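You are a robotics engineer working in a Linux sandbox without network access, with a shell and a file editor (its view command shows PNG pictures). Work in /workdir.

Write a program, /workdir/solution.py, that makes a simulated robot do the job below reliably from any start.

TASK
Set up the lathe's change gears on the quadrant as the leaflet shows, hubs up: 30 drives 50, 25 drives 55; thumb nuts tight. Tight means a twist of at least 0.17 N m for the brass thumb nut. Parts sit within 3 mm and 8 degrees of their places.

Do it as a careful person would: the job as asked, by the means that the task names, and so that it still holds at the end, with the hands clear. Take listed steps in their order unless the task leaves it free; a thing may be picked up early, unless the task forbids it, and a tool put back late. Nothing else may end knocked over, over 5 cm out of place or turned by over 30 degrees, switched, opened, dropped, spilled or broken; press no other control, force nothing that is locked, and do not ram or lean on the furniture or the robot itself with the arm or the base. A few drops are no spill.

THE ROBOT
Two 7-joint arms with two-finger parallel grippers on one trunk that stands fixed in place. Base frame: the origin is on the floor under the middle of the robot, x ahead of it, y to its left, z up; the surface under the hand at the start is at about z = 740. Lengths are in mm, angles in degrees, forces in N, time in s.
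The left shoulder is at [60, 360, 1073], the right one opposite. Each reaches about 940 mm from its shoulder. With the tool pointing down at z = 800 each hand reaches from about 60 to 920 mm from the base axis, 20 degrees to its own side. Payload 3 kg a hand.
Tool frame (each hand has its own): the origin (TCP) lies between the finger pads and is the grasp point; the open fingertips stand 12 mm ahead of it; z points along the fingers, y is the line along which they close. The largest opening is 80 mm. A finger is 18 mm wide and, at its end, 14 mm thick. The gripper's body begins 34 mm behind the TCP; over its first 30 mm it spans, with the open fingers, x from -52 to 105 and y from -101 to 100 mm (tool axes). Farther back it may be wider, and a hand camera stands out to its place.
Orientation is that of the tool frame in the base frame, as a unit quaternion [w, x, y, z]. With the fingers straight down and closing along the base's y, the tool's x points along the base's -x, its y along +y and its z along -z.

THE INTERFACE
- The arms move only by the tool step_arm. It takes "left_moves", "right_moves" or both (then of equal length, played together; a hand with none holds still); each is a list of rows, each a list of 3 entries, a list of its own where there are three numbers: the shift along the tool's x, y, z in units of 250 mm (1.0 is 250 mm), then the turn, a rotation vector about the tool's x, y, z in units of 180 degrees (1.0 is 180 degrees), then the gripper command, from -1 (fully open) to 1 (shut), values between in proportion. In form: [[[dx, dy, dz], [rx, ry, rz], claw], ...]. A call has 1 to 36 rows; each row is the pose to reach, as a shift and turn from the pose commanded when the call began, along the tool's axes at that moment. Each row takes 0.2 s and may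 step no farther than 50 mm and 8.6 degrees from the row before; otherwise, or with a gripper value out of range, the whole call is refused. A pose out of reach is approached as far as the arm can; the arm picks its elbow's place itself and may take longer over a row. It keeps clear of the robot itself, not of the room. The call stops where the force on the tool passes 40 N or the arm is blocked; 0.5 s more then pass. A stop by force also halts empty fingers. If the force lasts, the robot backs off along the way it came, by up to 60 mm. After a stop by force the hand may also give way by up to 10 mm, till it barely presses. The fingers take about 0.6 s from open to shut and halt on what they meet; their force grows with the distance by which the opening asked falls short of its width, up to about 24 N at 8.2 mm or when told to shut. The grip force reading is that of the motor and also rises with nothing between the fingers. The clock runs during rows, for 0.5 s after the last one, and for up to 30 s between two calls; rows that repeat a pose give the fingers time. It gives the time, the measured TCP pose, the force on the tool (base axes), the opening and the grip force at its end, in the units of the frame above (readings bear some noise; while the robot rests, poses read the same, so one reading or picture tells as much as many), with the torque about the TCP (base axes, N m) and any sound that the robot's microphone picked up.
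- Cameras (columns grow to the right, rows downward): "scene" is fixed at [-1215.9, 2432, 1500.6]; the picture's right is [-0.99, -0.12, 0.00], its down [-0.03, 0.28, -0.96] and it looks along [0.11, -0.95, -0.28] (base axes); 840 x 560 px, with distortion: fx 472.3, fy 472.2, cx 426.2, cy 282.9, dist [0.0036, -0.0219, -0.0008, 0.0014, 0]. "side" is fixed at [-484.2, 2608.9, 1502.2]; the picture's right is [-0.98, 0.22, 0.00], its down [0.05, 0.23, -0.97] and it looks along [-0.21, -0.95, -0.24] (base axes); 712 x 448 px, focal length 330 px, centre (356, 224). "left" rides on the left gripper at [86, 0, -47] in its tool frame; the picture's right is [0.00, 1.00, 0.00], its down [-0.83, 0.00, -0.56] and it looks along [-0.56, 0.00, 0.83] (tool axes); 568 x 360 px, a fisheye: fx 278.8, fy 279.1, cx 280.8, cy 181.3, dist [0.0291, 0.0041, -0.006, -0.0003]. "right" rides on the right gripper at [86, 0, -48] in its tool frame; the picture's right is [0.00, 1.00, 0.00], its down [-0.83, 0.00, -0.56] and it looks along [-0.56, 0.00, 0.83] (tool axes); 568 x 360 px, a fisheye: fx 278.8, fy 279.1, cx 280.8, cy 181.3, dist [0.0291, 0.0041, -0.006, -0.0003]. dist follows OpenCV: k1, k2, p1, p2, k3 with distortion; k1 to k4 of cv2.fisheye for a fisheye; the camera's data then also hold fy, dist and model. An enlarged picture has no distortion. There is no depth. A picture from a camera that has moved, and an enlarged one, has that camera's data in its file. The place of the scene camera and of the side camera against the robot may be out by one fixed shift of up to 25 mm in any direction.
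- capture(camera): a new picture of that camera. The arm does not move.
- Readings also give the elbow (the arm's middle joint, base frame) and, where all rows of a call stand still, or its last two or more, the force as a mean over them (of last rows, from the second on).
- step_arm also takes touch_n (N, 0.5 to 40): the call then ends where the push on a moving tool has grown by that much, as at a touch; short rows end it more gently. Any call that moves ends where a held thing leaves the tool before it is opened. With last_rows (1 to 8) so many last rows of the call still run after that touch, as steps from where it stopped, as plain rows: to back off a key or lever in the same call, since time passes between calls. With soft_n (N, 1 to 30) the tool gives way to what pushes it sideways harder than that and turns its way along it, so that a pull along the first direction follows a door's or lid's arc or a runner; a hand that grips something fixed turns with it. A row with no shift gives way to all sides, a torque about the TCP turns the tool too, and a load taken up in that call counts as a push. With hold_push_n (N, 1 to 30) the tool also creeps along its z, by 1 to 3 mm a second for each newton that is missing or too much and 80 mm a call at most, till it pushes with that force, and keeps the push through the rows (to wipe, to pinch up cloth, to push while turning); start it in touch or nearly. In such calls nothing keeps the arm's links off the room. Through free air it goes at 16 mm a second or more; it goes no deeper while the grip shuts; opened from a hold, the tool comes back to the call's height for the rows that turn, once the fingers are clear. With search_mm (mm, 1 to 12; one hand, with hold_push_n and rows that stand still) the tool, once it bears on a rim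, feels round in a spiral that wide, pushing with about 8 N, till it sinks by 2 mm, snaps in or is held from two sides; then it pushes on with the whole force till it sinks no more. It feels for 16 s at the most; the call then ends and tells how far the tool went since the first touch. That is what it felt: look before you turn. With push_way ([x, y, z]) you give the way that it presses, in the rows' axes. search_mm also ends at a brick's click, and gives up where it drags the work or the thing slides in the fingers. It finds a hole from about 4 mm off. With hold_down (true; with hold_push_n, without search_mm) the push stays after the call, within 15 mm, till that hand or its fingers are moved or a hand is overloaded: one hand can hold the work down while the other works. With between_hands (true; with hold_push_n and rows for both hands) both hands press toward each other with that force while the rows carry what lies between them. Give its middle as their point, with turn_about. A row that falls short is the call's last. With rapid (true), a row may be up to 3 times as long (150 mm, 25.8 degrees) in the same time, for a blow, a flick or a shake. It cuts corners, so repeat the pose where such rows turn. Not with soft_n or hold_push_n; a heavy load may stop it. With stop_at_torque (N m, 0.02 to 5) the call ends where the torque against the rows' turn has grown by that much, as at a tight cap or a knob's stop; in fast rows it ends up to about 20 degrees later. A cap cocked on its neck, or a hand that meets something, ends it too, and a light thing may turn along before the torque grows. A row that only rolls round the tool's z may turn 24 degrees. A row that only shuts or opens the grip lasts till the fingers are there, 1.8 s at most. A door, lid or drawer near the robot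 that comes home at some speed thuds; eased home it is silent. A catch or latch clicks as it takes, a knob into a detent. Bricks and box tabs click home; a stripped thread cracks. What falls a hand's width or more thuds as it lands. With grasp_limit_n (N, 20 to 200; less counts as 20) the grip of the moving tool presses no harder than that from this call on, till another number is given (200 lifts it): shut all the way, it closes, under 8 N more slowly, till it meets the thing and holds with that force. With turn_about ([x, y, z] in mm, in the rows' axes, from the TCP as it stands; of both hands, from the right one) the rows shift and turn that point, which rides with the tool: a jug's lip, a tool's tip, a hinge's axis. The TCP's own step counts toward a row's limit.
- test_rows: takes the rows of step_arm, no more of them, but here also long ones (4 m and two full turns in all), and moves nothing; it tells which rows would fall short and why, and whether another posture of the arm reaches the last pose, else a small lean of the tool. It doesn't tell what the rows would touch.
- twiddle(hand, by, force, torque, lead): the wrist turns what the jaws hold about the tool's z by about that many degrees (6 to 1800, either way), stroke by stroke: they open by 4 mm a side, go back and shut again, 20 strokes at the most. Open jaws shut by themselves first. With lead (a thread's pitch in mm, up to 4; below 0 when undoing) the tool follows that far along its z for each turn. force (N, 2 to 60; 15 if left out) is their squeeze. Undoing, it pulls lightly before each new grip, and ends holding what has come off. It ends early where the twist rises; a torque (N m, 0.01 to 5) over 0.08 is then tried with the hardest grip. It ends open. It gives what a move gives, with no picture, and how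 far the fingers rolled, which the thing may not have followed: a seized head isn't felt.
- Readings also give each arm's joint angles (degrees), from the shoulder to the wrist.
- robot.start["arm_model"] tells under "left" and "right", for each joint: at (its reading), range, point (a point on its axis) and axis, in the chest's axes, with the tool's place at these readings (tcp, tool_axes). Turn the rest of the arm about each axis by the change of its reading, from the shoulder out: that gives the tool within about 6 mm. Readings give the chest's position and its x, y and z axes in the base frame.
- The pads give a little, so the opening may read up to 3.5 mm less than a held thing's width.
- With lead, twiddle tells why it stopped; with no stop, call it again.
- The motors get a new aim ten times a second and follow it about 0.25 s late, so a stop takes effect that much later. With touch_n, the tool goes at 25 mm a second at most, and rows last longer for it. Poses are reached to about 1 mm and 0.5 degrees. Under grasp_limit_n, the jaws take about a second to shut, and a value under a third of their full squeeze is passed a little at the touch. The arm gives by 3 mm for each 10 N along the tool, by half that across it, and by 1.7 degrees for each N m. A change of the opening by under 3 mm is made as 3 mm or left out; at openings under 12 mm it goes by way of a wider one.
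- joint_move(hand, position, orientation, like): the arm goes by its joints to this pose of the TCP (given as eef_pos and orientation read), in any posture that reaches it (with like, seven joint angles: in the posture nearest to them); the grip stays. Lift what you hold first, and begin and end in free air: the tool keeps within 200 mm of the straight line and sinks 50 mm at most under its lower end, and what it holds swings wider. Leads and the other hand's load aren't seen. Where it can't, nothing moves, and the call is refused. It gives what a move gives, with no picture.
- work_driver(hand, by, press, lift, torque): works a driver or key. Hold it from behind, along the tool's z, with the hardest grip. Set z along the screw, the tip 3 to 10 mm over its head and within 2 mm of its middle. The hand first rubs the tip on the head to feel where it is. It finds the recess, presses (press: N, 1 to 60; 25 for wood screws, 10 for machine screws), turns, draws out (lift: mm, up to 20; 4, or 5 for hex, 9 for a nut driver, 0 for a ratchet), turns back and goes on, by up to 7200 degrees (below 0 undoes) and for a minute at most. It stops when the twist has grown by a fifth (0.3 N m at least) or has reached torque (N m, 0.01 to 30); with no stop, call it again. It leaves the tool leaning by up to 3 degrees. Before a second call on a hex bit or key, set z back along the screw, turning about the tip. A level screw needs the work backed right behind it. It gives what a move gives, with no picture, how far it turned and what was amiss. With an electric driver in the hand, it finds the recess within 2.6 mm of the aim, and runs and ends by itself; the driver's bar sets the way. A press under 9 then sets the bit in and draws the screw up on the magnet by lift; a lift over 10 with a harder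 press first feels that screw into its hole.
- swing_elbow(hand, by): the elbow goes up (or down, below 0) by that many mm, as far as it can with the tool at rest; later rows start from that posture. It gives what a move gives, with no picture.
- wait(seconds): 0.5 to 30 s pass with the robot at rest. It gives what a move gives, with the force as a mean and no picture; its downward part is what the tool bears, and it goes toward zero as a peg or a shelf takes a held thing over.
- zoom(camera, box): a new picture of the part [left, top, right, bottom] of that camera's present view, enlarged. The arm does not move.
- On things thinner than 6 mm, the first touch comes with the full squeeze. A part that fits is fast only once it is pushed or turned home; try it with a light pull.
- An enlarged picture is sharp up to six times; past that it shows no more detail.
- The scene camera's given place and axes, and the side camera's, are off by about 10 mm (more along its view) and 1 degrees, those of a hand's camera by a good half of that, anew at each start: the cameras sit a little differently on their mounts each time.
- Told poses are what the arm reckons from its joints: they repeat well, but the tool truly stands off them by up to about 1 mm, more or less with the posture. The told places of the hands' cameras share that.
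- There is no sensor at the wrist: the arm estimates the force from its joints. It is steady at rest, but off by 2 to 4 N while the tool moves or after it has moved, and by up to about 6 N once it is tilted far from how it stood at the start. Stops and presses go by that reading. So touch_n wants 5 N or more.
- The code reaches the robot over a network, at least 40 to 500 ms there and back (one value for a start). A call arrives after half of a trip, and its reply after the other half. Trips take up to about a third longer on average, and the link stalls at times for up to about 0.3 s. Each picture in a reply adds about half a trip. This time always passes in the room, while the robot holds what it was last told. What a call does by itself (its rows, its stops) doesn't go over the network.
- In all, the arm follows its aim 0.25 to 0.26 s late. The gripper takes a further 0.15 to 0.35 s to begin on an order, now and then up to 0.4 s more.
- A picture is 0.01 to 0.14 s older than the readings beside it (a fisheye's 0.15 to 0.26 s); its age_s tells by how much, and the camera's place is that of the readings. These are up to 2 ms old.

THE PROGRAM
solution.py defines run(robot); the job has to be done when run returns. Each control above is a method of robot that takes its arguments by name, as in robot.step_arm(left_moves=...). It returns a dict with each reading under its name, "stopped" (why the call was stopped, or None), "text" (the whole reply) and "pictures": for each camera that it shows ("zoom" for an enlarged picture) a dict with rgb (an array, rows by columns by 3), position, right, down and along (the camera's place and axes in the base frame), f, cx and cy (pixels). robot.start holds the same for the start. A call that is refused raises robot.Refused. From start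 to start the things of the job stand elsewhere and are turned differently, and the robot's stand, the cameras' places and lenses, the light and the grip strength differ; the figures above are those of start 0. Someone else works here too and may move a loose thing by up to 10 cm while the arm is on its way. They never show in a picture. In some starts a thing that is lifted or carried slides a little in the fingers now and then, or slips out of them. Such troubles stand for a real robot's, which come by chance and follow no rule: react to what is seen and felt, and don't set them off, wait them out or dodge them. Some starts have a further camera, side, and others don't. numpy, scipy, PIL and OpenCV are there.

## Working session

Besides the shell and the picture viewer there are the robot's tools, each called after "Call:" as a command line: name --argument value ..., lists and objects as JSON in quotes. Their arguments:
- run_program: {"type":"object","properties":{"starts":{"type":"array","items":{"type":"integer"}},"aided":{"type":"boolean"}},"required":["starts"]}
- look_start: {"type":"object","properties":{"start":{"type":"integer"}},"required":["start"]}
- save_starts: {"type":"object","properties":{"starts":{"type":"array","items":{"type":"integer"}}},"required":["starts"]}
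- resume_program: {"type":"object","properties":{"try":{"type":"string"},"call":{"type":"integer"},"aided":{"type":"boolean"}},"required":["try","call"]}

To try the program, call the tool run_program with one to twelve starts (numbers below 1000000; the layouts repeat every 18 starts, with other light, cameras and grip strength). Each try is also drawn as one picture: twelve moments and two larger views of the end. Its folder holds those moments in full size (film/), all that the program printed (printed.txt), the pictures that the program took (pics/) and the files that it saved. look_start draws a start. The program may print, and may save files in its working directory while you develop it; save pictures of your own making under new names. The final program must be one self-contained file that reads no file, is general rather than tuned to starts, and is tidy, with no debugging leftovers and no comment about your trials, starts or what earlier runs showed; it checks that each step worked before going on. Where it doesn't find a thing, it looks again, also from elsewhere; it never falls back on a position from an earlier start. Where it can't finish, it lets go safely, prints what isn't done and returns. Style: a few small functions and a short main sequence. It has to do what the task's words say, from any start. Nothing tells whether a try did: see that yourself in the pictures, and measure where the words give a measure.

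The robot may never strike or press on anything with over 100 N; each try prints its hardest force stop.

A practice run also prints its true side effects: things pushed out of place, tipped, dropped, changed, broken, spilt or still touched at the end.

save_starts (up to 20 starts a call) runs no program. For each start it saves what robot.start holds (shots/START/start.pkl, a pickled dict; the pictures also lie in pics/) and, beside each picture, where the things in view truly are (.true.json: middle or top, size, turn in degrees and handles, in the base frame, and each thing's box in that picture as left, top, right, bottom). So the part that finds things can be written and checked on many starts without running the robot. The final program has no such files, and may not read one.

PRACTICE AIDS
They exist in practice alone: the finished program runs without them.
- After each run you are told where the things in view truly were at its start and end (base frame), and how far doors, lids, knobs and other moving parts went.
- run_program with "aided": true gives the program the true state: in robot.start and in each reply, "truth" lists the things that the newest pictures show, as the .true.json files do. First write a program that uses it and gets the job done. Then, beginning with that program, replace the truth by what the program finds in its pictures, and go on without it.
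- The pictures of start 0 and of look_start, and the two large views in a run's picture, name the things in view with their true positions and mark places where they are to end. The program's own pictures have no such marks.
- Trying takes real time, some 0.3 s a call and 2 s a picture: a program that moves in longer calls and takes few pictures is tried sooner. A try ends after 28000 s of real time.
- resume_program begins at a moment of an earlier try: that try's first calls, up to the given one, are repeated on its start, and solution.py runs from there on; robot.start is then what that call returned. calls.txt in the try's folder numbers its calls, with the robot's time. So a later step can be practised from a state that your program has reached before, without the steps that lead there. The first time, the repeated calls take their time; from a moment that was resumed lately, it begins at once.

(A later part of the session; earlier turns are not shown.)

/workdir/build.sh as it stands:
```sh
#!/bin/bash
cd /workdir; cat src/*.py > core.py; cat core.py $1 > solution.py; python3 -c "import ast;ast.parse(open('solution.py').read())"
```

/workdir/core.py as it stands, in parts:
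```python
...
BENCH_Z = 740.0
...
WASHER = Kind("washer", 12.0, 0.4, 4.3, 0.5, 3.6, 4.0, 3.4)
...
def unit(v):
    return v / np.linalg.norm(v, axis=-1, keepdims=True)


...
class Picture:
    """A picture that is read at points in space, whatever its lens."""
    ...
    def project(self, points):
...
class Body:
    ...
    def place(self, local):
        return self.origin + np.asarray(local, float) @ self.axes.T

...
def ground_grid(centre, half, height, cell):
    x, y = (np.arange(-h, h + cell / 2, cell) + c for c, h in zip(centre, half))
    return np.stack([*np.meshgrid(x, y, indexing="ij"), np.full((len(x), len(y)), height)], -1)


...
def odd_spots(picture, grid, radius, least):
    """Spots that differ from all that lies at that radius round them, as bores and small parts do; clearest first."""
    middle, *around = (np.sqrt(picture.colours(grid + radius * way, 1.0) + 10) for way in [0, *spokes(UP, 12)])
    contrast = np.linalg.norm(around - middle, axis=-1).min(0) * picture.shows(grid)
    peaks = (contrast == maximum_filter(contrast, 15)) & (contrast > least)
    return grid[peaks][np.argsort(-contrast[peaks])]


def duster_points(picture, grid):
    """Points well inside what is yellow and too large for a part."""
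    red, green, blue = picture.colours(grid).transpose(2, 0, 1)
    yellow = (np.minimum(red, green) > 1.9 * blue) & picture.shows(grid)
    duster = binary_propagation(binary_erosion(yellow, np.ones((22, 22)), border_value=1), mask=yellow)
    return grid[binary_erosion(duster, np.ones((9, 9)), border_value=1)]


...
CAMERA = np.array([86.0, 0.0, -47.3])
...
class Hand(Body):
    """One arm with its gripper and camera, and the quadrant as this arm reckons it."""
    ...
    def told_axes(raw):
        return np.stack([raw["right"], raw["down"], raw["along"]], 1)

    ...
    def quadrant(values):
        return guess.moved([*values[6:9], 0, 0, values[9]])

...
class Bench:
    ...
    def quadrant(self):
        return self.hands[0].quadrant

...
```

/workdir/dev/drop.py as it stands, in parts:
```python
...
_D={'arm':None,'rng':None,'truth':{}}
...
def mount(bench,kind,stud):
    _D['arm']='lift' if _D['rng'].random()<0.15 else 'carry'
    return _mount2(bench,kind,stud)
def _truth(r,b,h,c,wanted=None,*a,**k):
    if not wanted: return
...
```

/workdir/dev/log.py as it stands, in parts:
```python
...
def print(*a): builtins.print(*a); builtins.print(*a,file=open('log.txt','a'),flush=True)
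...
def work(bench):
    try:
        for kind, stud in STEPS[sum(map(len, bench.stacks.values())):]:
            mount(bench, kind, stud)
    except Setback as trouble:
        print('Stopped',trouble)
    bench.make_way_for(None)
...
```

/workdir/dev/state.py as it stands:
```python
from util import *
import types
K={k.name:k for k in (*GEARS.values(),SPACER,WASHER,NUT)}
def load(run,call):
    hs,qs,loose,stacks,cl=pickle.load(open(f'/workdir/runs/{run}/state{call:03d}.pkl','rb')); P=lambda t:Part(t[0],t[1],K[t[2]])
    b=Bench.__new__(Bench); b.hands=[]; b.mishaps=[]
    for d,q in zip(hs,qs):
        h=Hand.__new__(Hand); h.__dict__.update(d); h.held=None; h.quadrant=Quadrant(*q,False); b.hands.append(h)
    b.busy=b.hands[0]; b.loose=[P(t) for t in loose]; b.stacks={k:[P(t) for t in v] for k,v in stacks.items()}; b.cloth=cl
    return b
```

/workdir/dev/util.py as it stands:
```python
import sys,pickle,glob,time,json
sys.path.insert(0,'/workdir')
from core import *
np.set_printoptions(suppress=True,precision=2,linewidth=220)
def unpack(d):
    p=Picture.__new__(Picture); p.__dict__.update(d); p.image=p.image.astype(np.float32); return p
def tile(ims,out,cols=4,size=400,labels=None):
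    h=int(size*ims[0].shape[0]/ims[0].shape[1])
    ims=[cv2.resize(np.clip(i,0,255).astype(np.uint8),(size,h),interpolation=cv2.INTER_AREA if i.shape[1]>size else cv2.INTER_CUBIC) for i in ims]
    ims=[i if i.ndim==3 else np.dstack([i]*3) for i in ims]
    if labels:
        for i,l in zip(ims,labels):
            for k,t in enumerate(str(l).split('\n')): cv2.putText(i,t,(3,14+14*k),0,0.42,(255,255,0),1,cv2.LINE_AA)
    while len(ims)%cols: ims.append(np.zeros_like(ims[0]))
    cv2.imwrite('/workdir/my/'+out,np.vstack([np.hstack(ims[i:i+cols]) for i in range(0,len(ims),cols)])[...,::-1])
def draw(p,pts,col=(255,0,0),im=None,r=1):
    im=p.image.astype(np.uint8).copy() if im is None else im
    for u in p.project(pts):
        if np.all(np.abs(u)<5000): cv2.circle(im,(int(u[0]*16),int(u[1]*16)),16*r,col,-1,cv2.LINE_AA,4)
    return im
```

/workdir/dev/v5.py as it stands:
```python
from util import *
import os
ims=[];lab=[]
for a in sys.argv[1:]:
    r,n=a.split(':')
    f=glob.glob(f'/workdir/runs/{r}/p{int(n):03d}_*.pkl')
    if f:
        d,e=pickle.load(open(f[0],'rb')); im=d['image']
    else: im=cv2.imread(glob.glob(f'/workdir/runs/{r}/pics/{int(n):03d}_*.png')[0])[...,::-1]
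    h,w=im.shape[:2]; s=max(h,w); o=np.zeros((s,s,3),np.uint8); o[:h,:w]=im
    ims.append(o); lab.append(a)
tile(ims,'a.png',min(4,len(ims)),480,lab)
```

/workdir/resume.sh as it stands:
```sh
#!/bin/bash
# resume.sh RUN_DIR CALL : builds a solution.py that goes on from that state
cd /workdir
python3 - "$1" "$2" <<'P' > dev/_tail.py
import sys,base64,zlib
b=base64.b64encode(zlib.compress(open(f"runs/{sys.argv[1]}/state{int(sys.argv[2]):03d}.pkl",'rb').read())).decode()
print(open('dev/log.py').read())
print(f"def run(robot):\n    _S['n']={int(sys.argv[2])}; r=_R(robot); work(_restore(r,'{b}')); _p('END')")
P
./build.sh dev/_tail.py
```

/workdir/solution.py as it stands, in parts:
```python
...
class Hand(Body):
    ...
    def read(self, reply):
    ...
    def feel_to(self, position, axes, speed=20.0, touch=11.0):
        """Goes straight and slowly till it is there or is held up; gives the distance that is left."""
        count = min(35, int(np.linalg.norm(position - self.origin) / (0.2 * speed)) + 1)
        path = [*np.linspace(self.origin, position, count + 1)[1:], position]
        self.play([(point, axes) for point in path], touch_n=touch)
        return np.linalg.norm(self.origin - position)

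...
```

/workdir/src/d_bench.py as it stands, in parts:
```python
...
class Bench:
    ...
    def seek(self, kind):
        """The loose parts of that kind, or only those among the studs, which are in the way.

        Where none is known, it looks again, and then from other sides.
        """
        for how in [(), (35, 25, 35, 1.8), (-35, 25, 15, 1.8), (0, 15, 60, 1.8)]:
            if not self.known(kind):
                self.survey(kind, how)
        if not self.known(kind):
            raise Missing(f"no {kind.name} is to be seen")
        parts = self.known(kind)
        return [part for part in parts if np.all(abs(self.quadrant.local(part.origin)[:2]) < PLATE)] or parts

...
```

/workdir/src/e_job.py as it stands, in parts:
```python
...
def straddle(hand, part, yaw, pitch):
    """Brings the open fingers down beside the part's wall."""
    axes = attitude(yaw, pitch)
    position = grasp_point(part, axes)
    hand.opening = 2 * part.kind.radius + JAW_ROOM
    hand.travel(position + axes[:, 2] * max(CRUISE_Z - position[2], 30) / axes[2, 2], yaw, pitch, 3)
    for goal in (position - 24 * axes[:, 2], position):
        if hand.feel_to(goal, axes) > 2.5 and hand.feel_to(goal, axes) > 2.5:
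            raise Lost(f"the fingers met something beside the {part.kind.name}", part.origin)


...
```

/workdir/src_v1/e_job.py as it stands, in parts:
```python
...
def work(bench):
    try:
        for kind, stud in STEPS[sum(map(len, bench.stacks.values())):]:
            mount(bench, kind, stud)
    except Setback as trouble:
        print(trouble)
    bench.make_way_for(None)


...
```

```bash
cd /workdir/dev; python3 - <<'EOF'
from state import *
b=load('044_start109',329); h=b.hands[0]; ims=[]
hows=[(20,3.0),(35,1.8),(15,1.8),(60,1.8)]
fs=sorted(glob.glob('../runs/046_start109/pics/*_left.png')); print([f[-12:-9] for f in fs])
for f,(height,least) in zip(fs[0:8:2],hows):
    j=json.load(open(f[:-4]+'.json')); j['rgb']=cv2.imread(f)[...,::-1]
    told=Hand.told_axes(j); tool=told@h.camera_axes.T
    p=Picture(j,np.array(j['position'])-tool@CAMERA+told@h.camera_place,told@h.camera_turn)
    W=np.array([709,450,745.])
    grid=ground_grid(b.quadrant.place([0,190,0]),(130,250),BENCH_Z+height,1.5)
    d=lambda pts,s: np.linalg.norm(np.cross(np.array(pts).reshape(-1,3)-s,unit(s-p.origin)),axis=1).min(initial=999)
    du=duster_points(p,grid)
    for r in (9,18):
        sp=odd_spots(p,grid,r,0.5); print(f[-12:],r,len(odd_spots(p,grid,r,least if r==9 else 4)),[(i,round(d([W],s)),round(d(du,s))) for i,s in enumerate(sp) if d([W],s)<12])
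    u=p.project(W).astype(int); ims.append(np.pad(j['rgb'],((30,30),(30,30),(0,0)))[u[1]:u[1]+60,u[0]:u[0]+60])
tile(ims,'a.png',4,300)
EOF
```

```text
['381', '386', '399', '409', '429', '436', '453', '463', '494', '499', '509', '518', '539', '545', '563', '570']
381_left.png 9 6 []
381_left.png 18 9 []
399_left.png 9 20 [(22, 4, 11)]
399_left.png 18 9 []
429_left.png 9 16 [(19, 2, 22)]
429_left.png 18 4 [(40, 11, 32)]
453_left.png 9 24 [(30, 1, 14)]
453_left.png 18 11 []
```

View /workdir/my/a.png

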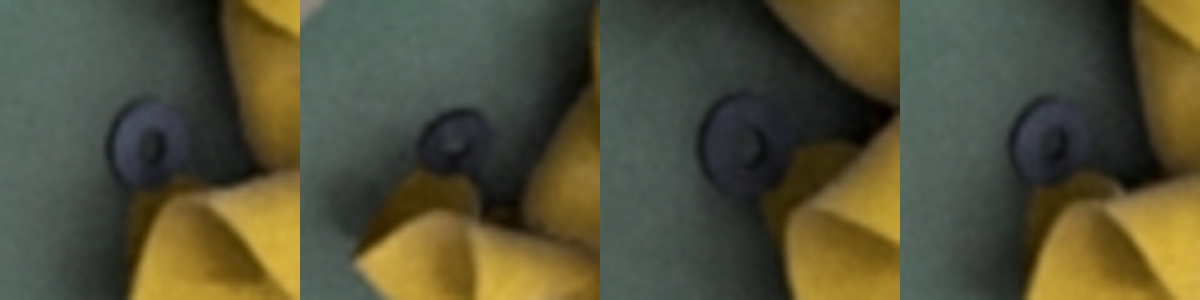

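```bash
cd /workdir && sed -i 's/(-35, 25, 15, 1.8), (0, 15, 60, 1.8)\]/(-35, 25, 15, 1.1), (0, 15, 60, 1.1)]/' src/d_bench.py && ./resume.sh 044_start109 329
```

```text
(no output)
```

Call:
resume_program --try "044_start109" --call 329

```text
start 109: the program ran to its end; ended at 1419 s after 332 calls; force stops 0; side effects: none; picture: runs/047_start109/film.png
truly, at the start (base frame, mm): twenty five tooth gear middle [641.0, -118.0, 757.0], turned 103.0 degrees; thirty tooth gear middle [724.0, 206.0, 757.0], turned 178.0 degrees; fifty tooth gear middle [565.0, 337.0, 757.0], turned 132.0 degrees; fifty five tooth gear middle [778.0, -246.0, 757.0], turned 39.0 degrees; bronze spacer middle [777.0, 119.0, 757.0], turned -100.0 degrees; bronze spacer middle [764.0, 295.0, 757.0], turned 165.0 degrees; black stud washer middle [585.0, 260.0, 759.0], turned -90.0 degrees; black stud washer middle [585.0, 200.0, 759.0], turned -90.0 degrees; black stud washer middle [585.0, 140.0, 759.0], turned -90.0 degrees; brass thumb nut middle [499.0, 15.0, 746.0], turned 17.0 degrees; brass thumb nut middle [500.0, -46.0, 746.0], turned 113.0 degrees; brass thumb nut middle [599.0, 67.0, 755.0], turned 32.0 degrees; forty tooth gear middle [645.0, -195.0, 757.0], turned -90.0 degrees; gear quadrant middle [690.0, 55.0, 790.0], turned -90.0 degrees; gear kit board middle [670.0, 55.0, 751.0], turned -90.0 degrees; yellow duster middle [678.0, 525.0, 766.0], its own corners [[653.0, 480.0, 741.0], [568.0, 539.0, 744.0], [713.0, 518.0, 810.0], [729.0, 438.0, 747.0]], 19% lying open
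truly, at the end (base frame, mm): 
Trying again: the washer is not between the fingers.
Trying again: no washer is to be seen.
Stopped no washer is to be seen
```

```bash
cd /workdir; grep -v "id .* None" runs/047_start109/log.txt | cut -c1-190 | head -30; ls runs/047_start109/film | head -20
```

```text
[329 0s] == STEP washer leadscrew
[382 764s]   id [705.67 448.67 755.  ] washer [707.66 451.47 744.56] ax [-0.06 -0.02  1.  ] ph -0.3
[410 847s]   fit washer [709.05 450.78 744.45] ax [-0.07 -0.02  1.  ] ph 0.2 0.91
[412 855s] feel 0.3 [708.41 450.58 778.02] off [ 0.09 -0.08 -0.22] F [0.3, 0.0, 0.8]
[413 857s] feel 1.9 [708.41 450.58 754.02] off [0.69 0.22 1.78] F [1.9, -0.6, 1.3]
Trying again: the washer is not between the fingers.
[421 874s]   fit None 0.0
[423 878s]   fit None 0.0
[423 878s] INSPECT leadscrew washer None
Trying again: no washer is to be seen.
[543 1153s]   fit None 0.0
[545 1157s]   fit None 0.0
[545 1157s] INSPECT leadscrew washer None
Stopped no washer is to be seen
[661 1418s] END
00_662s.png
01_698s.png
02_774s.png
03_816s.png
04_859s.png
05_959s.png
06_1010s.png
07_1121s.png
08_1183s.png
09_1248s.png
10_1385s.png
11_1419s.png
```

View /workdir/runs/047_start109/film.png

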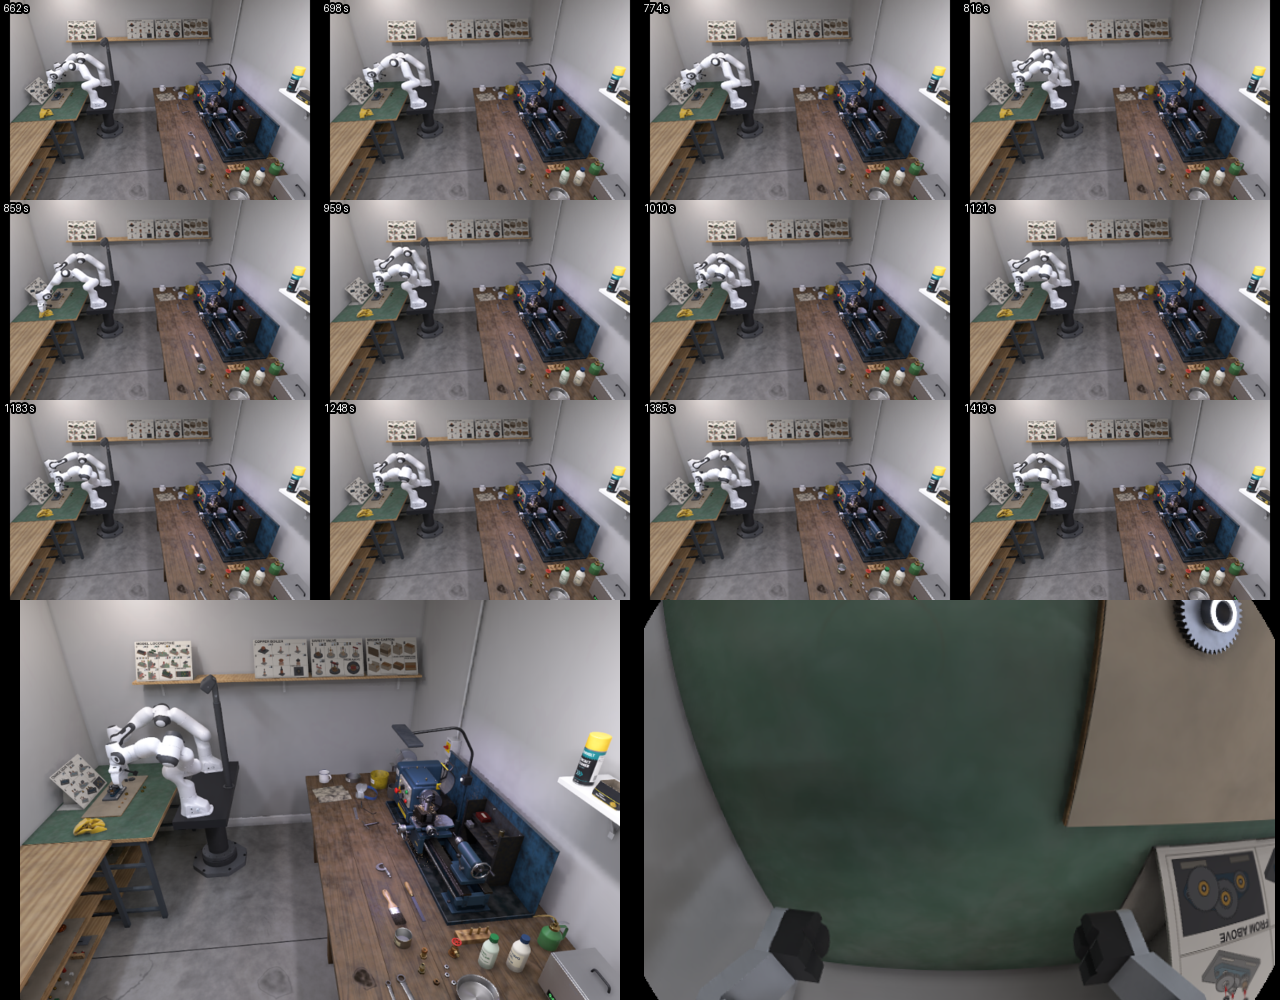

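```bash
cd /workdir; python3 - <<'EOF'
import pickle,numpy as np
a=list(pickle.load(open('runs/044_start111/state114.pkl','rb'))); b=pickle.load(open('runs/044_start111/state153.pkl','rb'))
a[2]=[x for x in a[2] if not(x[2]=='spacer' and x[0][1]>300)]+[x for x in b[2] if x[2]=='spacer']
print([(x[0].round(),x[2]) for x in a[2] if x[2]=='spacer'])
pickle.dump(tuple(a),open('runs/044_start111/state136.pkl','wb'))
EOF
./resume.sh 044_start111 136; sed -i 's/for kind, stud in STEPS\[sum(map(len, bench.stacks.values())):\]:/for kind, stud in STEPS[sum(map(len, bench.stacks.values())):][:2]:/' solution.py
```

```text
[(array([688., 198., 766.]), 'spacer'), (array([674.,  66., 791.]), 'spacer')]
```

Call:
resume_program --try "044_start111" --call 136

```text
start 111: the program ran to its end; ended at 339 s after 37 calls; force stops 0; side effects: none; picture: runs/048_start111/film.png
truly, at the start (base frame, mm): twenty five tooth gear middle [776.0, -124.0, 757.0], turned -70.0 degrees; thirty tooth gear middle [530.0, 204.0, 756.0], turned -91.0 degrees; fifty tooth gear middle [734.0, 274.0, 757.0], turned 143.0 degrees; fifty five tooth gear middle [740.0, -195.0, 757.0], turned -90.0 degrees; bronze spacer middle [689.0, 198.0, 757.0], turned -36.0 degrees; bronze spacer middle [629.0, 345.0, 757.0], turned -117.0 degrees; black stud washer middle [585.0, 260.0, 759.0], turned -90.0 degrees; black stud washer middle [585.0, 200.0, 759.0], turned -90.0 degrees; black stud washer middle [585.0, 140.0, 759.0], turned -90.0 degrees; brass thumb nut middle [470.0, 45.0, 746.0], turned -22.0 degrees; brass thumb nut middle [557.0, -131.0, 755.0], turned 19.0 degrees; brass thumb nut middle [525.0, 110.0, 751.0], turned -50.0 degrees; gear quadrant middle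 [690.0, 55.0, 790.0], turned -90.0 degrees; gear kit board middle [670.0, 55.0, 751.0], turned -90.0 degrees; yellow duster middle [678.0, 525.0, 766.0], its own corners [[654.0, 479.0, 741.0], [568.0, 539.0, 744.0], [713.0, 518.0, 810.0], [729.0, 438.0, 747.0]], 19% lying open; forty tooth gear middle [645.0, -195.0, 757.0], turned -90.0 degrees
truly, at the end (base frame, mm): twenty five tooth gear middle [776.0, -124.0, 757.0], turned -70.0 degrees; thirty tooth gear middle [683.0, 101.0, 789.0], turned 158.0 degrees; fifty tooth gear middle [704.0, 55.0, 789.0], turned 100.0 degrees; fifty five tooth gear middle [740.0, -195.0, 757.0], turned -90.0 degrees; bronze spacer middle [689.0, 198.0, 757.0], turned -36.0 degrees; bronze spacer middle [683.0, 9.0, 789.0], turned -153.0 degrees; black stud washer middle [585.0, 260.0, 759.0], turned -90.0 degrees; black stud washer middle [585.0, 200.0, 759.0], turned -90.0 degrees; black stud washer middle [585.0, 140.0, 759.0], turned -90.0 degrees; brass thumb nut middle [470.0, 45.0, 746.0], turned -22.0 degrees; brass thumb nut middle [557.0, -131.0, 755.0], turned 19.0 degrees; brass thumb nut middle [525.0, 110.0, 751.0], turned -50.0 degrees; forty tooth gear middle [645.0, -195.0, 757.0], turned -90.0 degrees; yellow duster middle [678.0, 525.0, 766.0], its own corners [[654.0, 479.0, 741.0], [568.0, 539.0, 744.0], [713.0, 518.0, 810.0], [729.0, 438.0, 747.0]], 19% lying open; gear quadrant middle [690.0, 55.0, 790.0], turned -90.0 degrees; gear kit board middle [670.0, 55.0, 751.0], turned -90.0 degrees
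```

```bash
cd /workdir; grep "feel\|picked\|\*" runs/048_start111/log.txt | head -5 | cut -c1-150; ./resume.sh 044_start110 169; sed -i 's/for kind, stud in STEPS\[sum(map(len, bench.stacks.values())):\]:/for kind, stud in STEPS[sum(map(len, bench.stacks.values())):][:1]:/' solution.py
```

```text
[141 275s] feel 0.6 [673.46  64.82 817.53] off [-0.26 -0.52  0.17] F [1.1, -1.4, 2.0]
[142 278s] feel 0.6 [673.46  64.82 793.53] off [-0.26 -0.32  0.47] F [-1.9, -2.5, 7.0]
[144 283s] picked right yaw 36 pitch 0 w 21.0 spacer [-0.4   0.13  2.91] ax [-0.   -0.01 -1.  ] ph -143.7
[150 292s] feel 0.5 [681.74   8.12 799.38] off [0.16 0.28 0.42] F [0.4, -0.8, -0.5]
[159 311s] feel 0.1 [734.16 273.79 794.67] off [0.14 0.01 0.03] F [0.9, 1.9, 0.6]
```

Call:
resume_program --try "044_start110" --call 169

```text
start 110: the program ran to its end; ended at 577 s after 150 calls; force stops 0; side effects: none; picture: runs/049_start110/film.png
truly, at the start (base frame, mm): twenty five tooth gear middle [690.0, -78.0, 757.0], turned -102.0 degrees; thirty tooth gear middle [684.0, 328.0, 757.0], turned -154.0 degrees; fifty tooth gear middle [767.0, 363.0, 757.0], turned -89.0 degrees; fifty five tooth gear middle [790.0, -195.0, 757.0], turned -90.0 degrees; bronze spacer middle [784.0, 261.0, 757.0], turned 13.0 degrees; bronze spacer middle [672.0, 267.0, 757.0], turned 175.0 degrees; black stud washer middle [635.0, 260.0, 759.0], turned -90.0 degrees; black stud washer middle [635.0, 200.0, 759.0], turned -90.0 degrees; black stud washer middle [635.0, 140.0, 759.0], turned -90.0 degrees; brass thumb nut middle [619.0, -153.0, 755.0], turned 178.0 degrees; brass thumb nut middle [506.0, -22.0, 746.0], turned -146.0 degrees; brass thumb nut middle [552.0, 116.0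, 746.0], turned 122.0 degrees; gear kit board middle [720.0, 55.0, 751.0], turned -90.0 degrees; gear quadrant middle [740.0, 55.0, 790.0], turned -90.0 degrees; yellow duster middle [728.0, 525.0, 766.0], its own corners [[703.0, 480.0, 741.0], [618.0, 539.0, 744.0], [763.0, 518.0, 810.0], [779.0, 438.0, 747.0]], 19% lying open; forty tooth gear middle [695.0, -195.0, 757.0], turned -90.0 degrees
truly, at the end (base frame, mm): twenty five tooth gear middle [690.0, -78.0, 757.0], turned -102.0 degrees; thirty tooth gear middle [733.0, 101.0, 789.0], turned -132.0 degrees; fifty tooth gear middle [754.0, 55.0, 789.0], turned -144.0 degrees; fifty five tooth gear middle [790.0, -195.0, 757.0], turned -90.0 degrees; bronze spacer middle [866.0, 142.0, 753.0], turned 16.0 degrees; bronze spacer middle [733.0, 9.0, 789.0], turned -176.0 degrees; black stud washer middle [635.0, 260.0, 759.0], turned -90.0 degrees; black stud washer middle [635.0, 200.0, 759.0], turned -90.0 degrees; black stud washer middle [635.0, 140.0, 759.0], turned -90.0 degrees; brass thumb nut middle [619.0, -153.0, 755.0], turned 178.0 degrees; brass thumb nut middle [506.0, -22.0, 746.0], turned -146.0 degrees; brass thumb nut middle [552.0, 116.0, 746.0], turned 122.0 degrees; forty tooth gear middle [695.0, -195.0, 757.0], turned -90.0 degrees; yellow duster middle [728.0, 525.0, 766.0], its own corners [[703.0, 480.0, 741.0], [618.0, 539.0, 744.0], [763.0, 518.0, 810.0], [779.0, 438.0, 747.0]], 19% lying open; gear quadrant middle [740.0, 55.0, 790.0], turned -90.0 degrees; gear kit board middle [720.0, 55.0, 751.0], turned -90.0 degrees
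Trying again: the fingers met something beside the spacer.
Trying again: the left hand does not get at the spacer.
Trying again: the left hand does not get at the spacer.
Trying again: the left hand does not get at the spacer.
Trying again: the left hand does not get at the spacer.
Trying again: the left hand does not get at the spacer.
Trying again: the left hand does not get at the spacer.
Trying again: the left hand does not get at the spacer.
Trying again: the left hand does not get at the spacer.
Trying again: the left hand does not get at the spacer.
Trying again: the left hand does not get at the spacer.
Trying again: the left hand does not get at the spacer.
Trying again: the left hand does not get at the spacer.
Trying again: the left hand does not get at the spacer.
Trying again: the left hand does not get at the spacer.
Stopped the left hand does not get at the spacer
```

```bash
cd /workdir && grep -v "id .* None\|fit None\|INSPECT" runs/049_start110/log.txt | head -14 | cut -c1-200; cd dev; python3 v5.py 049_start110:$(grep "fit spacer" ../runs/049_start110/log.txt | sed -n 2p | sed 's/^\[\([0-9]*\).*/\1/')
```

```text
[169 0s] == STEP spacer spindle
[171 309s]   fit spacer [860.05 144.37 758.83] ax [-0.63  0.58  0.51] ph 16.2 0.97
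[173 317s] feel 1.1 [849.2  153.73 783.48] off [-1.1  -0.13 -0.08] F [1.1, 0.0, 1.5]
[174 319s]    * step_arm left [857.6, 147.1, 766.7] [-0.7, -1.3, 3.3] 35.5 stopped in row 8 (left hand): the force on the tool changed by as much as was asked; the c []
[174 319s] feel 5.2 [856.67 147.45 761.55] off [ 0.93 -0.35  5.15] F [-0.7, -1.3, 3.3]
[175 320s] feel 2.7 [856.67 147.45 761.55] off [0.83 0.95 2.45] F [-1.5, -0.6, 8.7]
Trying again: the fingers met something beside the spacer.
[185 337s]   fit spacer [861.47 147.24 757.89] ax [-0.59  0.63  0.51] ph 18.8 0.97
Trying again: the left hand does not get at the spacer.
[191 348s]   fit spacer [861.31 147.06 757.75] ax [-0.59  0.63  0.51] ph 17.7 0.92
Trying again: the left hand does not get at the spacer.
[197 357s]   fit spacer [861.26 147.07 757.62] ax [-0.59  0.63  0.51] ph 17.7 0.92
Trying again: the left hand does not get at the spacer.
[203 366s]   fit spacer [861.11 146.92 757.67] ax [-0.59  0.63  0.51] ph 17.8 0.92
```

View /workdir/my/a.png

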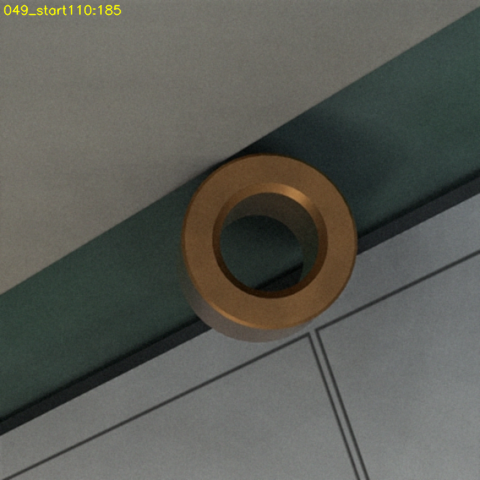

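```bash
cd /workdir && python3 - <<'EOF'
p='src/e_job.py'; s=open(p).read()
s=s.replace("if hand.feel_to(goal, axes) > 2.5 and hand.feel_to(goal, axes) > 2.5:","if hand.feel_to(goal, axes) > 2.5 and hand.feel_to(goal, axes) > max(2.5, part.kind.grip / 2):")
open(p,'w').write(s)
EOF
./resume.sh 044_start110 169; sed -i 's/for kind, stud in STEPS\[sum(map(len, bench.stacks.values())):\]:/for kind, stud in STEPS[sum(map(len, bench.stacks.values())):][:1]:/' solution.py
```

```text
(no output)
```

Call:
resume_program --try "044_start110" --call 169

```text
start 110: the program ran to its end; ended at 383 s after 36 calls; force stops 0; side effects: none; picture: runs/050_start110/film.png
truly, at the start (base frame, mm): twenty five tooth gear middle [690.0, -78.0, 757.0], turned -102.0 degrees; thirty tooth gear middle [684.0, 328.0, 757.0], turned -154.0 degrees; fifty tooth gear middle [767.0, 363.0, 757.0], turned -89.0 degrees; fifty five tooth gear middle [790.0, -195.0, 757.0], turned -90.0 degrees; bronze spacer middle [784.0, 261.0, 757.0], turned 13.0 degrees; bronze spacer middle [672.0, 267.0, 757.0], turned 175.0 degrees; black stud washer middle [635.0, 260.0, 759.0], turned -90.0 degrees; black stud washer middle [635.0, 200.0, 759.0], turned -90.0 degrees; black stud washer middle [635.0, 140.0, 759.0], turned -90.0 degrees; brass thumb nut middle [619.0, -153.0, 755.0], turned 178.0 degrees; brass thumb nut middle [506.0, -22.0, 746.0], turned -146.0 degrees; brass thumb nut middle [552.0, 116.0, 746.0], turned 122.0 degrees; gear kit board middle [720.0, 55.0, 751.0], turned -90.0 degrees; gear quadrant middle [740.0, 55.0, 790.0], turned -90.0 degrees; yellow duster middle [728.0, 525.0, 766.0], its own corners [[703.0, 480.0, 741.0], [618.0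, 539.0, 744.0], [763.0, 518.0, 810.0], [779.0, 438.0, 747.0]], 19% lying open; forty tooth gear middle [695.0, -195.0, 757.0], turned -90.0 degrees
truly, at the end (base frame, mm): twenty five tooth gear middle [690.0, -78.0, 757.0], turned -102.0 degrees; thirty tooth gear middle [733.0, 101.0, 789.0], turned -132.0 degrees; fifty tooth gear middle [754.0, 55.0, 789.0], turned -144.0 degrees; fifty five tooth gear middle [790.0, -195.0, 757.0], turned -90.0 degrees; bronze spacer middle [733.0, 101.0, 806.0], turned 71.0 degrees; bronze spacer middle [733.0, 9.0, 789.0], turned -176.0 degrees; black stud washer middle [635.0, 260.0, 759.0], turned -90.0 degrees; black stud washer middle [635.0, 200.0, 759.0], turned -90.0 degrees; black stud washer middle [635.0, 140.0, 759.0], turned -90.0 degrees; brass thumb nut middle [619.0, -153.0, 755.0], turned 178.0 degrees; brass thumb nut middle [552.0, 116.0, 746.0], turned 122.0 degrees; forty tooth gear middle [695.0, -195.0, 757.0], turned -90.0 degrees; yellow duster middle [728.0, 525.0, 766.0], its own corners [[703.0, 480.0, 741.0], [618.0, 539.0, 744.0], [763.0, 518.0, 810.0], [779.0, 438.0, 747.0]], 19% lying open; gear quadrant middle [740.0, 55.0, 790.0], turned -90.0 degrees; gear kit board middle [720.0, 55.0, 751.0], turned -90.0 degrees
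Trying again: the spacer needs a better hold.
```

```bash
cd /workdir; python3 - <<'EOF'
p='dev/drop.py'; s=open(p).read()
s=s.replace("""    _D['arm']='lift' if _D['rng'].random()<0.15 else 'carry'
""","""    _D['arm']='lift' if _D['rng'].random()<0.15 else 'carry'
    if kind==WASHER and _D['rng'].random()<0.7: _D['arm']=None
""")
s+='''
def print(*a): builtins.print(*a,file=open('log.txt','a'),flush=True); 'Trying' in a[0] or builtins.print(*a)
'''
open(p,'w').write(s)
EOF
cat dev/log.py dev/drop.py > dev/_tail.py; ./build.sh dev/_tail.py
```

```text
(no output)
```

Call:
run_program --starts '[113,114,115,116,117,118]' --aided true

```text
start 113: the program ran to its end; ended at 477 s after 277 calls; force stops 0; side effects: none; picture: runs/051_start113/film.png
truly, at the start (base frame, mm): twenty five tooth gear middle [718.0, -132.0, 757.0], turned -62.0 degrees; thirty tooth gear middle [667.0, 355.0, 757.0], turned 151.0 degrees; fifty tooth gear middle [823.0, 330.0, 757.0], turned -155.0 degrees; fifty five tooth gear middle [808.0, -235.0, 757.0], turned 115.0 degrees; bronze spacer middle [825.0, 160.0, 757.0], turned 137.0 degrees; bronze spacer middle [823.0, 109.0, 757.0], turned 173.0 degrees; black stud washer middle [635.0, 260.0, 759.0], turned -90.0 degrees; black stud washer middle [635.0, 200.0, 759.0], turned -90.0 degrees; black stud washer middle [635.0, 140.0, 759.0], turned -90.0 degrees; brass thumb nut middle [596.0, 97.0, 755.0], turned 170.0 degrees; brass thumb nut middle [571.0, -112.0, 746.0], turned 108.0 degrees; brass thumb nut middle [545.0, 22.0, 746.0], turned 65.0 degrees; gear kit board middle [720.0, 55.0, 751.0], turned -90.0 degrees; gear quadrant middle [740.0, 55.0, 790.0], turned -90.0 degrees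; forty tooth gear middle [695.0, -195.0, 757.0], turned -90.0 degrees; yellow duster middle [728.0, 525.0, 766.0], its own corners [[704.0, 479.0, 741.0], [618.0, 539.0, 744.0], [763.0, 518.0, 810.0], [779.0, 438.0, 747.0]], 19% lying open
truly, at the end (base frame, mm): twenty five tooth gear middle [718.0, -132.0, 757.0], turned -61.0 degrees; thirty tooth gear middle [733.0, 101.0, 789.0], turned 146.0 degrees; fifty tooth gear middle [754.0, 55.0, 789.0], turned 158.0 degrees; fifty five tooth gear middle [808.0, -235.0, 757.0], turned 115.0 degrees; bronze spacer middle [733.0, 9.0, 789.0], turned 149.0 degrees; bronze spacer middle [806.0, 101.0, 760.0], turned -90.0 degrees; black stud washer middle [635.0, 260.0, 759.0], turned -90.0 degrees; black stud washer middle [635.0, 200.0, 759.0], turned -90.0 degrees; black stud washer middle [635.0, 140.0, 759.0], turned -90.0 degrees; brass thumb nut middle [596.0, 97.0, 755.0], turned 170.0 degrees; brass thumb nut middle [571.0, -112.0, 746.0], turned 108.0 degrees; brass thumb nut middle [545.0, 22.0, 746.0], turned 65.0 degrees; forty tooth gear middle [695.0, -195.0, 757.0], turned -90.0 degrees; yellow duster middle [728.0, 525.0, 766.0], its own corners [[704.0, 479.0, 741.0], [618.0, 539.0, 744.0], [763.0, 518.0, 810.0], [779.0, 438.0, 747.0]], 19% lying open; gear quadrant middle [740.0, 55.0, 790.0], turned -90.0 degrees; gear kit board middle [720.0, 55.0, 751.0], turned -90.0 degrees
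Stopped: the left hand does not get at the spacer. Not done: spacer on the spindle stud, 25 tooth gear on the middle stud, 55 tooth gear on the leadscrew stud, washer on the spindle stud, washer on the middle stud, washer on the leadscrew stud, thumb nut on the spindle stud, thumb nut on the middle stud, thumb nut on the leadscrew stud

start 114: the program ran to its end; ended at 2246 s after 773 calls; force stops 0; side effects: none; picture: runs/051_start114/film.png
truly, at the start (base frame, mm): twenty five tooth gear middle [757.0, -82.0, 757.0], turned -175.0 degrees; thirty tooth gear middle [626.0, 328.0, 757.0], turned 92.0 degrees; fifty tooth gear middle [749.0, 347.0, 757.0], turned 72.0 degrees; fifty five tooth gear middle [732.0, -222.0, 757.0], turned -85.0 degrees; bronze spacer middle [502.0, 171.0, 748.0], turned 124.0 degrees; bronze spacer middle [679.0, 237.0, 757.0], turned -113.0 degrees; black stud washer middle [585.0, 260.0, 759.0], turned -90.0 degrees; black stud washer middle [585.0, 200.0, 759.0], turned -90.0 degrees; black stud washer middle [585.0, 140.0, 759.0], turned -90.0 degrees; brass thumb nut middle [504.0, -197.0, 746.0], turned 94.0 degrees; brass thumb nut middle [524.0, -133.0, 750.0], turned -101.0 degrees; brass thumb nut middle [563.0, 79.0, 755.0], turned 124.0 degrees; gear quadrant middle [690.0, 55.0, 790.0], turned -90.0 degrees; gear kit board middle [670.0, 55.0, 751.0], turned -90.0 degrees; forty tooth gear middle [645.0, -195.0, 757.0], turned -90.0 degrees; gear leaflet middle [920.0, 55.0, 873.0], turned -90.0 degrees
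truly, at the end (base frame, mm): twenty five tooth gear middle [704.0, 55.0, 806.0], turned 51.0 degrees; thirty tooth gear middle [683.0, 101.0, 789.0], turned -17.0 degrees; fifty tooth gear middle [704.0, 55.0, 789.0], turned 46.0 degrees; fifty five tooth gear middle [682.0, 10.0, 806.0], turned -112.0 degrees; bronze spacer middle [683.0, 101.0, 806.0], turned 41.0 degrees; black stud washer middle [682.0, 9.0, 817.0], turned -5.0 degrees; brass thumb nut middle [683.0, 101.0, 825.0], turned 63.0 degrees; brass thumb nut middle [682.0, 10.0, 825.0], turned -116.0 degrees; forty tooth gear middle [645.0, -195.0, 757.0], turned -90.0 degrees; yellow duster middle [678.0, 525.0, 766.0], its own corners [[653.0, 480.0, 741.0], [568.0, 539.0, 744.0], [713.0, 518.0, 810.0], [729.0, 438.0, 747.0]], 19% lying open; gear quadrant middle [690.0, 55.0, 790.0], turned -91.0 degrees; gear kit board middle [670.0, 55.0, 751.0], turned -90.0 degrees; gear leaflet middle [920.0, 55.0, 873.0], turned -90.0 degrees

start 115: the program ran to its end; ended at 740 s after 371 calls; force stops 0; side effects: gears spacer0 on the floor; picture: runs/051_start115/film.png
truly, at the start (base frame, mm): twenty five tooth gear middle [614.0, -105.0, 757.0], turned 58.0 degrees; thirty tooth gear middle [781.0, 198.0, 757.0], turned 80.0 degrees; fifty tooth gear middle [743.0, 354.0, 757.0], turned 113.0 degrees; fifty five tooth gear middle [752.0, -175.0, 757.0], turned -156.0 degrees; bronze spacer middle [719.0, 221.0, 757.0], turned 124.0 degrees; bronze spacer middle [596.0, 364.0, 757.0], turned 23.0 degrees; black stud washer middle [585.0, 260.0, 759.0], turned -90.0 degrees; black stud washer middle [585.0, 200.0, 759.0], turned -90.0 degrees; black stud washer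 middle [585.0, 140.0, 759.0], turned -90.0 degrees; brass thumb nut middle [568.0, 55.0, 755.0], turned -74.0 degrees; brass thumb nut middle [567.0, -195.0, 755.0], turned -30.0 degrees; brass thumb nut middle [541.0, -128.0, 755.0], turned -172.0 degrees; gear quadrant middle [690.0, 55.0, 790.0], turned -90.0 degrees; gear kit board middle [670.0, 55.0, 751.0], turned -90.0 degrees; forty tooth gear middle [645.0, -195.0, 757.0], turned -90.0 degrees; gear leaflet middle [927.0, 94.0, 873.0], turned -90.0 degrees
truly, at the end (base frame, mm): twenty five tooth gear middle [614.0, -105.0, 757.0], turned 58.0 degrees; thirty tooth gear middle [683.0, 100.0, 789.0], turned 91.0 degrees; fifty tooth gear middle [704.0, 55.0, 789.0], turned 83.0 degrees; fifty five tooth gear middle [752.0, -175.0, 757.0], turned -156.0 degrees; bronze spacer middle [683.0, 10.0, 789.0], turned 22.0 degrees; black stud washer middle [585.0, 260.0, 759.0], turned -90.0 degrees; black stud washer middle [585.0, 200.0, 759.0], turned -90.0 degrees; black stud washer middle [585.0, 140.0, 759.0], turned -90.0 degrees; brass thumb nut middle [568.0, 55.0, 755.0], turned -74.0 degrees; brass thumb nut middle [567.0, -195.0, 755.0], turned -30.0 degrees; brass thumb nut middle [541.0, -128.0, 755.0], turned -172.0 degrees; forty tooth gear middle [645.0, -195.0, 757.0], turned -90.0 degrees; yellow duster middle [678.0, 525.0, 766.0], its own corners [[654.0, 479.0, 741.0], [568.0, 539.0, 744.0], [713.0, 518.0, 810.0], [729.0, 438.0, 747.0]], 19% lying open; oak polishing caddy middle [830.0, -251.0, 545.0], turned -90.0 degrees; polishing board middle [830.0, -195.0, 524.0], turned -90.0 degrees; red rouge bar middle [782.0, -70.0, 564.0], turned -90.0 degrees
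Stopped: no spacer is to be seen. Not done: spacer on the spindle stud, 25 tooth gear on the middle stud, 55 tooth gear on the leadscrew stud, washer on the spindle stud, washer on the middle stud, washer on the leadscrew stud, thumb nut on the spindle stud, thumb nut on the middle stud, thumb nut on the leadscrew stud

start 116: the program ran to its end; ended at 2188 s after 617 calls; force stops 0; side effects: none; picture: runs/051_start116/film.png
truly, at the start (base frame, mm): twenty five tooth gear middle [777.0, -125.0, 757.0], turned 101.0 degrees; thirty tooth gear middle [739.0, 266.0, 757.0], turned -165.0 degrees; fifty tooth gear middle [720.0, 358.0, 757.0], turned 102.0 degrees; fifty five tooth gear middle [769.0, -253.0, 757.0], turned 167.0 degrees; bronze spacer middle [781.0, 105.0, 757.0], turned 77.0 degrees; bronze spacer middle [634.0, 359.0, 757.0], turned 103.0 degrees; black stud washer middle [585.0, 260.0, 759.0], turned -90.0 degrees; black stud washer middle [585.0, 200.0, 759.0], turned -90.0 degrees; black stud washer middle [585.0, 140.0, 759.0], turned -90.0 degrees; brass thumb nut middle [542.0, 112.0, 755.0], turned 119.0 degrees; brass thumb nut middle [506.0, -70.0, 746.0], turned -43.0 degrees; brass thumb nut middle [543.0, 56.0, 755.0], turned 40.0 degrees; forty tooth gear middle [645.0, -195.0, 757.0], turned -90.0 degrees; gear kit board middle [670.0, 55.0, 751.0], turned -90.0 degrees; gear quadrant middle [690.0, 55.0, 790.0], turned -90.0 degrees; yellow duster middle [678.0, 525.0, 766.0], its own corners [[654.0, 479.0, 741.0], [568.0, 539.0, 744.0], [713.0, 518.0, 810.0], [729.0, 438.0, 747.0]], 19% lying open
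truly, at the end (base frame, mm): twenty five tooth gear middle [704.0, 55.0, 806.0], turned -18.0 degrees; thirty tooth gear middle [683.0, 100.0, 789.0], turned -169.0 degrees; fifty tooth gear middle [704.0, 54.0, 789.0], turned 50.0 degrees; fifty five tooth gear middle [682.0, 9.0, 806.0], turned 167.0 degrees; black stud washer middle [681.0, 9.0, 817.0], turned 52.0 degrees; brass thumb nut middle [683.0, 100.0, 825.0], turned 65.0 degrees; brass thumb nut middle [704.0, 54.0, 825.0], turned -73.0 degrees; brass thumb nut middle [682.0, 9.0, 825.0], turned -29.0 degrees; forty tooth gear middle [645.0, -195.0, 757.0], turned -90.0 degrees; yellow duster middle [678.0, 525.0, 766.0], its own corners [[654.0, 479.0, 741.0], [568.0, 539.0, 744.0], [713.0, 518.0, 810.0], [729.0, 438.0, 747.0]], 19% lying open; polishing board middle [830.0, -195.0, 524.0], turned -90.0 degrees; gear leaflet middle [928.0, 18.0, 873.0], turned -90.0 degrees; gear quadrant middle [690.0, 55.0, 790.0], turned -91.0 degrees; gear kit board middle [670.0, 55.0, 751.0], turned -90.0 degrees

start 117: the program ran to its end; ended at 580 s after 297 calls; force stops 0; side effects: none; picture: runs/051_start117/film.png
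truly, at the start (base frame, mm): twenty five tooth gear middle [781.0, 7.0, 757.0], turned -7.0 degrees; thirty tooth gear middle [605.0, 364.0, 757.0], turned -66.0 degrees; fifty tooth gear middle [758.0, 257.0, 757.0], turned -40.0 degrees; fifty five tooth gear middle [757.0, -188.0, 757.0], turned -58.0 degrees; bronze spacer middle [639.0, 241.0, 757.0], turned -124.0 degrees; bronze spacer middle [631.0, 194.0, 757.0], turned -42.0 degrees; black stud washer middle [585.0, 260.0, 759.0], turned -90.0 degrees; black stud washer middle [585.0, 200.0, 759.0], turned -90.0 degrees; black stud washer middle [585.0, 140.0, 759.0], turned -90.0 degrees; brass thumb nut middle [496.0, 38.0, 746.0], turned 90.0 degrees; brass thumb nut middle [500.0, -63.0, 746.0], turned 129.0 degrees; brass thumb nut middle [591.0, 97.0, 755.0], turned -77.0 degrees; forty tooth gear middle [645.0, -195.0, 757.0], turned -90.0 degrees; gear quadrant middle [690.0, 55.0, 790.0], turned -90.0 degrees; gear kit board middle [670.0, 55.0, 751.0], turned -90.0 degrees; yellow duster middle [678.0, 525.0, 766.0], its own corners [[653.0, 480.0, 741.0], [568.0, 539.0, 744.0], [713.0, 518.0, 810.0], [729.0, 438.0, 747.0]], 19% lying open
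truly, at the end (base frame, mm): twenty five tooth gear middle [781.0, 7.0, 757.0], turned -7.0 degrees; thirty tooth gear middle [656.0, 171.0, 760.0], turned 54.0 degrees; fifty tooth gear middle [758.0, 257.0, 757.0], turned -40.0 degrees; fifty five tooth gear middle [757.0, -188.0, 757.0], turned -58.0 degrees; bronze spacer middle [639.0, 241.0, 757.0], turned -124.0 degrees; bronze spacer middle [628.0, 195.0, 757.0], turned -48.0 degrees; black stud washer middle [585.0, 260.0, 759.0], turned -90.0 degrees; black stud washer middle [585.0, 200.0, 759.0], turned -90.0 degrees; black stud washer middle [585.0, 140.0, 759.0], turned -90.0 degrees; brass thumb nut middle [496.0, 38.0, 746.0], turned 90.0 degrees; brass thumb nut middle [500.0, -63.0, 746.0], turned 129.0 degrees; brass thumb nut middle [591.0, 97.0, 755.0], turned -77.0 degrees; forty tooth gear middle [645.0, -195.0, 757.0], turned -90.0 degrees; yellow duster middle [678.0, 525.0, 766.0], its own corners [[653.0, 480.0, 741.0], [568.0, 539.0, 744.0], [713.0, 518.0, 810.0], [729.0, 438.0, 747.0]], 19% lying open; gear quadrant middle [690.0, 55.0, 790.0], turned -90.0 degrees; gear leaflet middle [928.0, 35.0, 873.0], turned -88.0 degrees
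Stopped: no 30 tooth gear is to be seen. Not done: 30 tooth gear on the spindle stud, spacer on the leadscrew stud, 50 tooth gear on the middle stud, spacer on the spindle stud, 25 tooth gear on the middle stud, 55 tooth gear on the leadscrew stud, washer on the spindle stud, washer on the middle stud, washer on the leadscrew stud, thumb nut on the spindle stud, thumb nut on the middle stud, thumb nut on the leadscrew stud

start 118: the program ran to its end; ended at 869 s after 394 calls; force stops 0; side effects: none; picture: runs/051_start118/film.png
truly, at the start (base frame, mm): twenty five tooth gear middle [683.0, -97.0, 757.0], turned 137.0 degrees; thirty tooth gear middle [835.0, 135.0, 757.0], turned 94.0 degrees; fifty tooth gear middle [783.0, 293.0, 757.0], turned -176.0 degrees; fifty five tooth gear middle [828.0, -207.0, 757.0], turned 178.0 degrees; bronze spacer middle [691.0, 289.0, 757.0], turned 97.0 degrees; bronze spacer middle [660.0, 341.0, 757.0], turned -139.0 degrees; black stud washer middle [635.0, 260.0, 759.0], turned -90.0 degrees; black stud washer middle [635.0, 200.0, 759.0], turned -90.0 degrees; black stud washer middle [635.0, 140.0, 759.0], turned -90.0 degrees; brass thumb nut middle [556.0, 122.0, 746.0], turned -86.0 degrees; brass thumb nut middle [636.0, 40.0, 755.0], turned 15.0 degrees; brass thumb nut middle [566.0, -5.0, 746.0], turned 176.0 degrees; forty tooth gear middle [695.0, -195.0, 757.0], turned -90.0 degrees; yellow duster middle [728.0, 525.0, 766.0], its own corners [[704.0, 479.0, 741.0], [618.0, 539.0, 744.0], [763.0, 518.0, 810.0], [779.0, 438.0, 747.0]], 19% lying open; gear quadrant middle [740.0, 55.0, 790.0], turned -90.0 degrees; gear kit board middle [720.0, 55.0, 751.0], turned -90.0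 degrees
truly, at the end (base frame, mm): twenty five tooth gear middle [683.0, -97.0, 757.0], turned 137.0 degrees; thirty tooth gear middle [733.0, 101.0, 789.0], turned 107.0 degrees; fifty tooth gear middle [866.0, 41.0, 750.0], turned -80.0 degrees; fifty five tooth gear middle [828.0, -207.0, 757.0], turned 178.0 degrees; bronze spacer middle [733.0, 9.0, 789.0], turned 51.0 degrees; bronze spacer middle [660.0, 341.0, 757.0], turned -139.0 degrees; black stud washer middle [635.0, 260.0, 759.0], turned -90.0 degrees; black stud washer middle [635.0, 200.0, 759.0], turned -90.0 degrees; black stud washer middle [635.0, 140.0, 759.0], turned -90.0 degrees; brass thumb nut middle [556.0, 122.0, 746.0], turned -86.0 degrees; brass thumb nut middle [636.0, 40.0, 755.0], turned 15.0 degrees; brass thumb nut middle [566.0, -5.0, 746.0], turned 176.0 degrees; forty tooth gear middle [695.0, -195.0, 757.0], turned -90.0 degrees; yellow duster middle [728.0, 525.0, 766.0], its own corners [[704.0, 479.0, 741.0], [618.0, 539.0, 744.0], [763.0, 518.0, 810.0], [779.0, 438.0, 747.0]], 19% lying open; gear quadrant middle [740.0, 55.0, 790.0], turned -90.0 degrees; gear kit board middle [720.0, 55.0, 751.0], turned -90.0 degrees
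Stopped: no 50 tooth gear is to be seen. Not done: 50 tooth gear on the middle stud, spacer on the spindle stud, 25 tooth gear on the middle stud, 55 tooth gear on the leadscrew stud, washer on the spindle stud, washer on the middle stud, washer on the leadscrew stud, thumb nut on the spindle stud, thumb nut on the middle stud, thumb nut on the leadscrew stud
```

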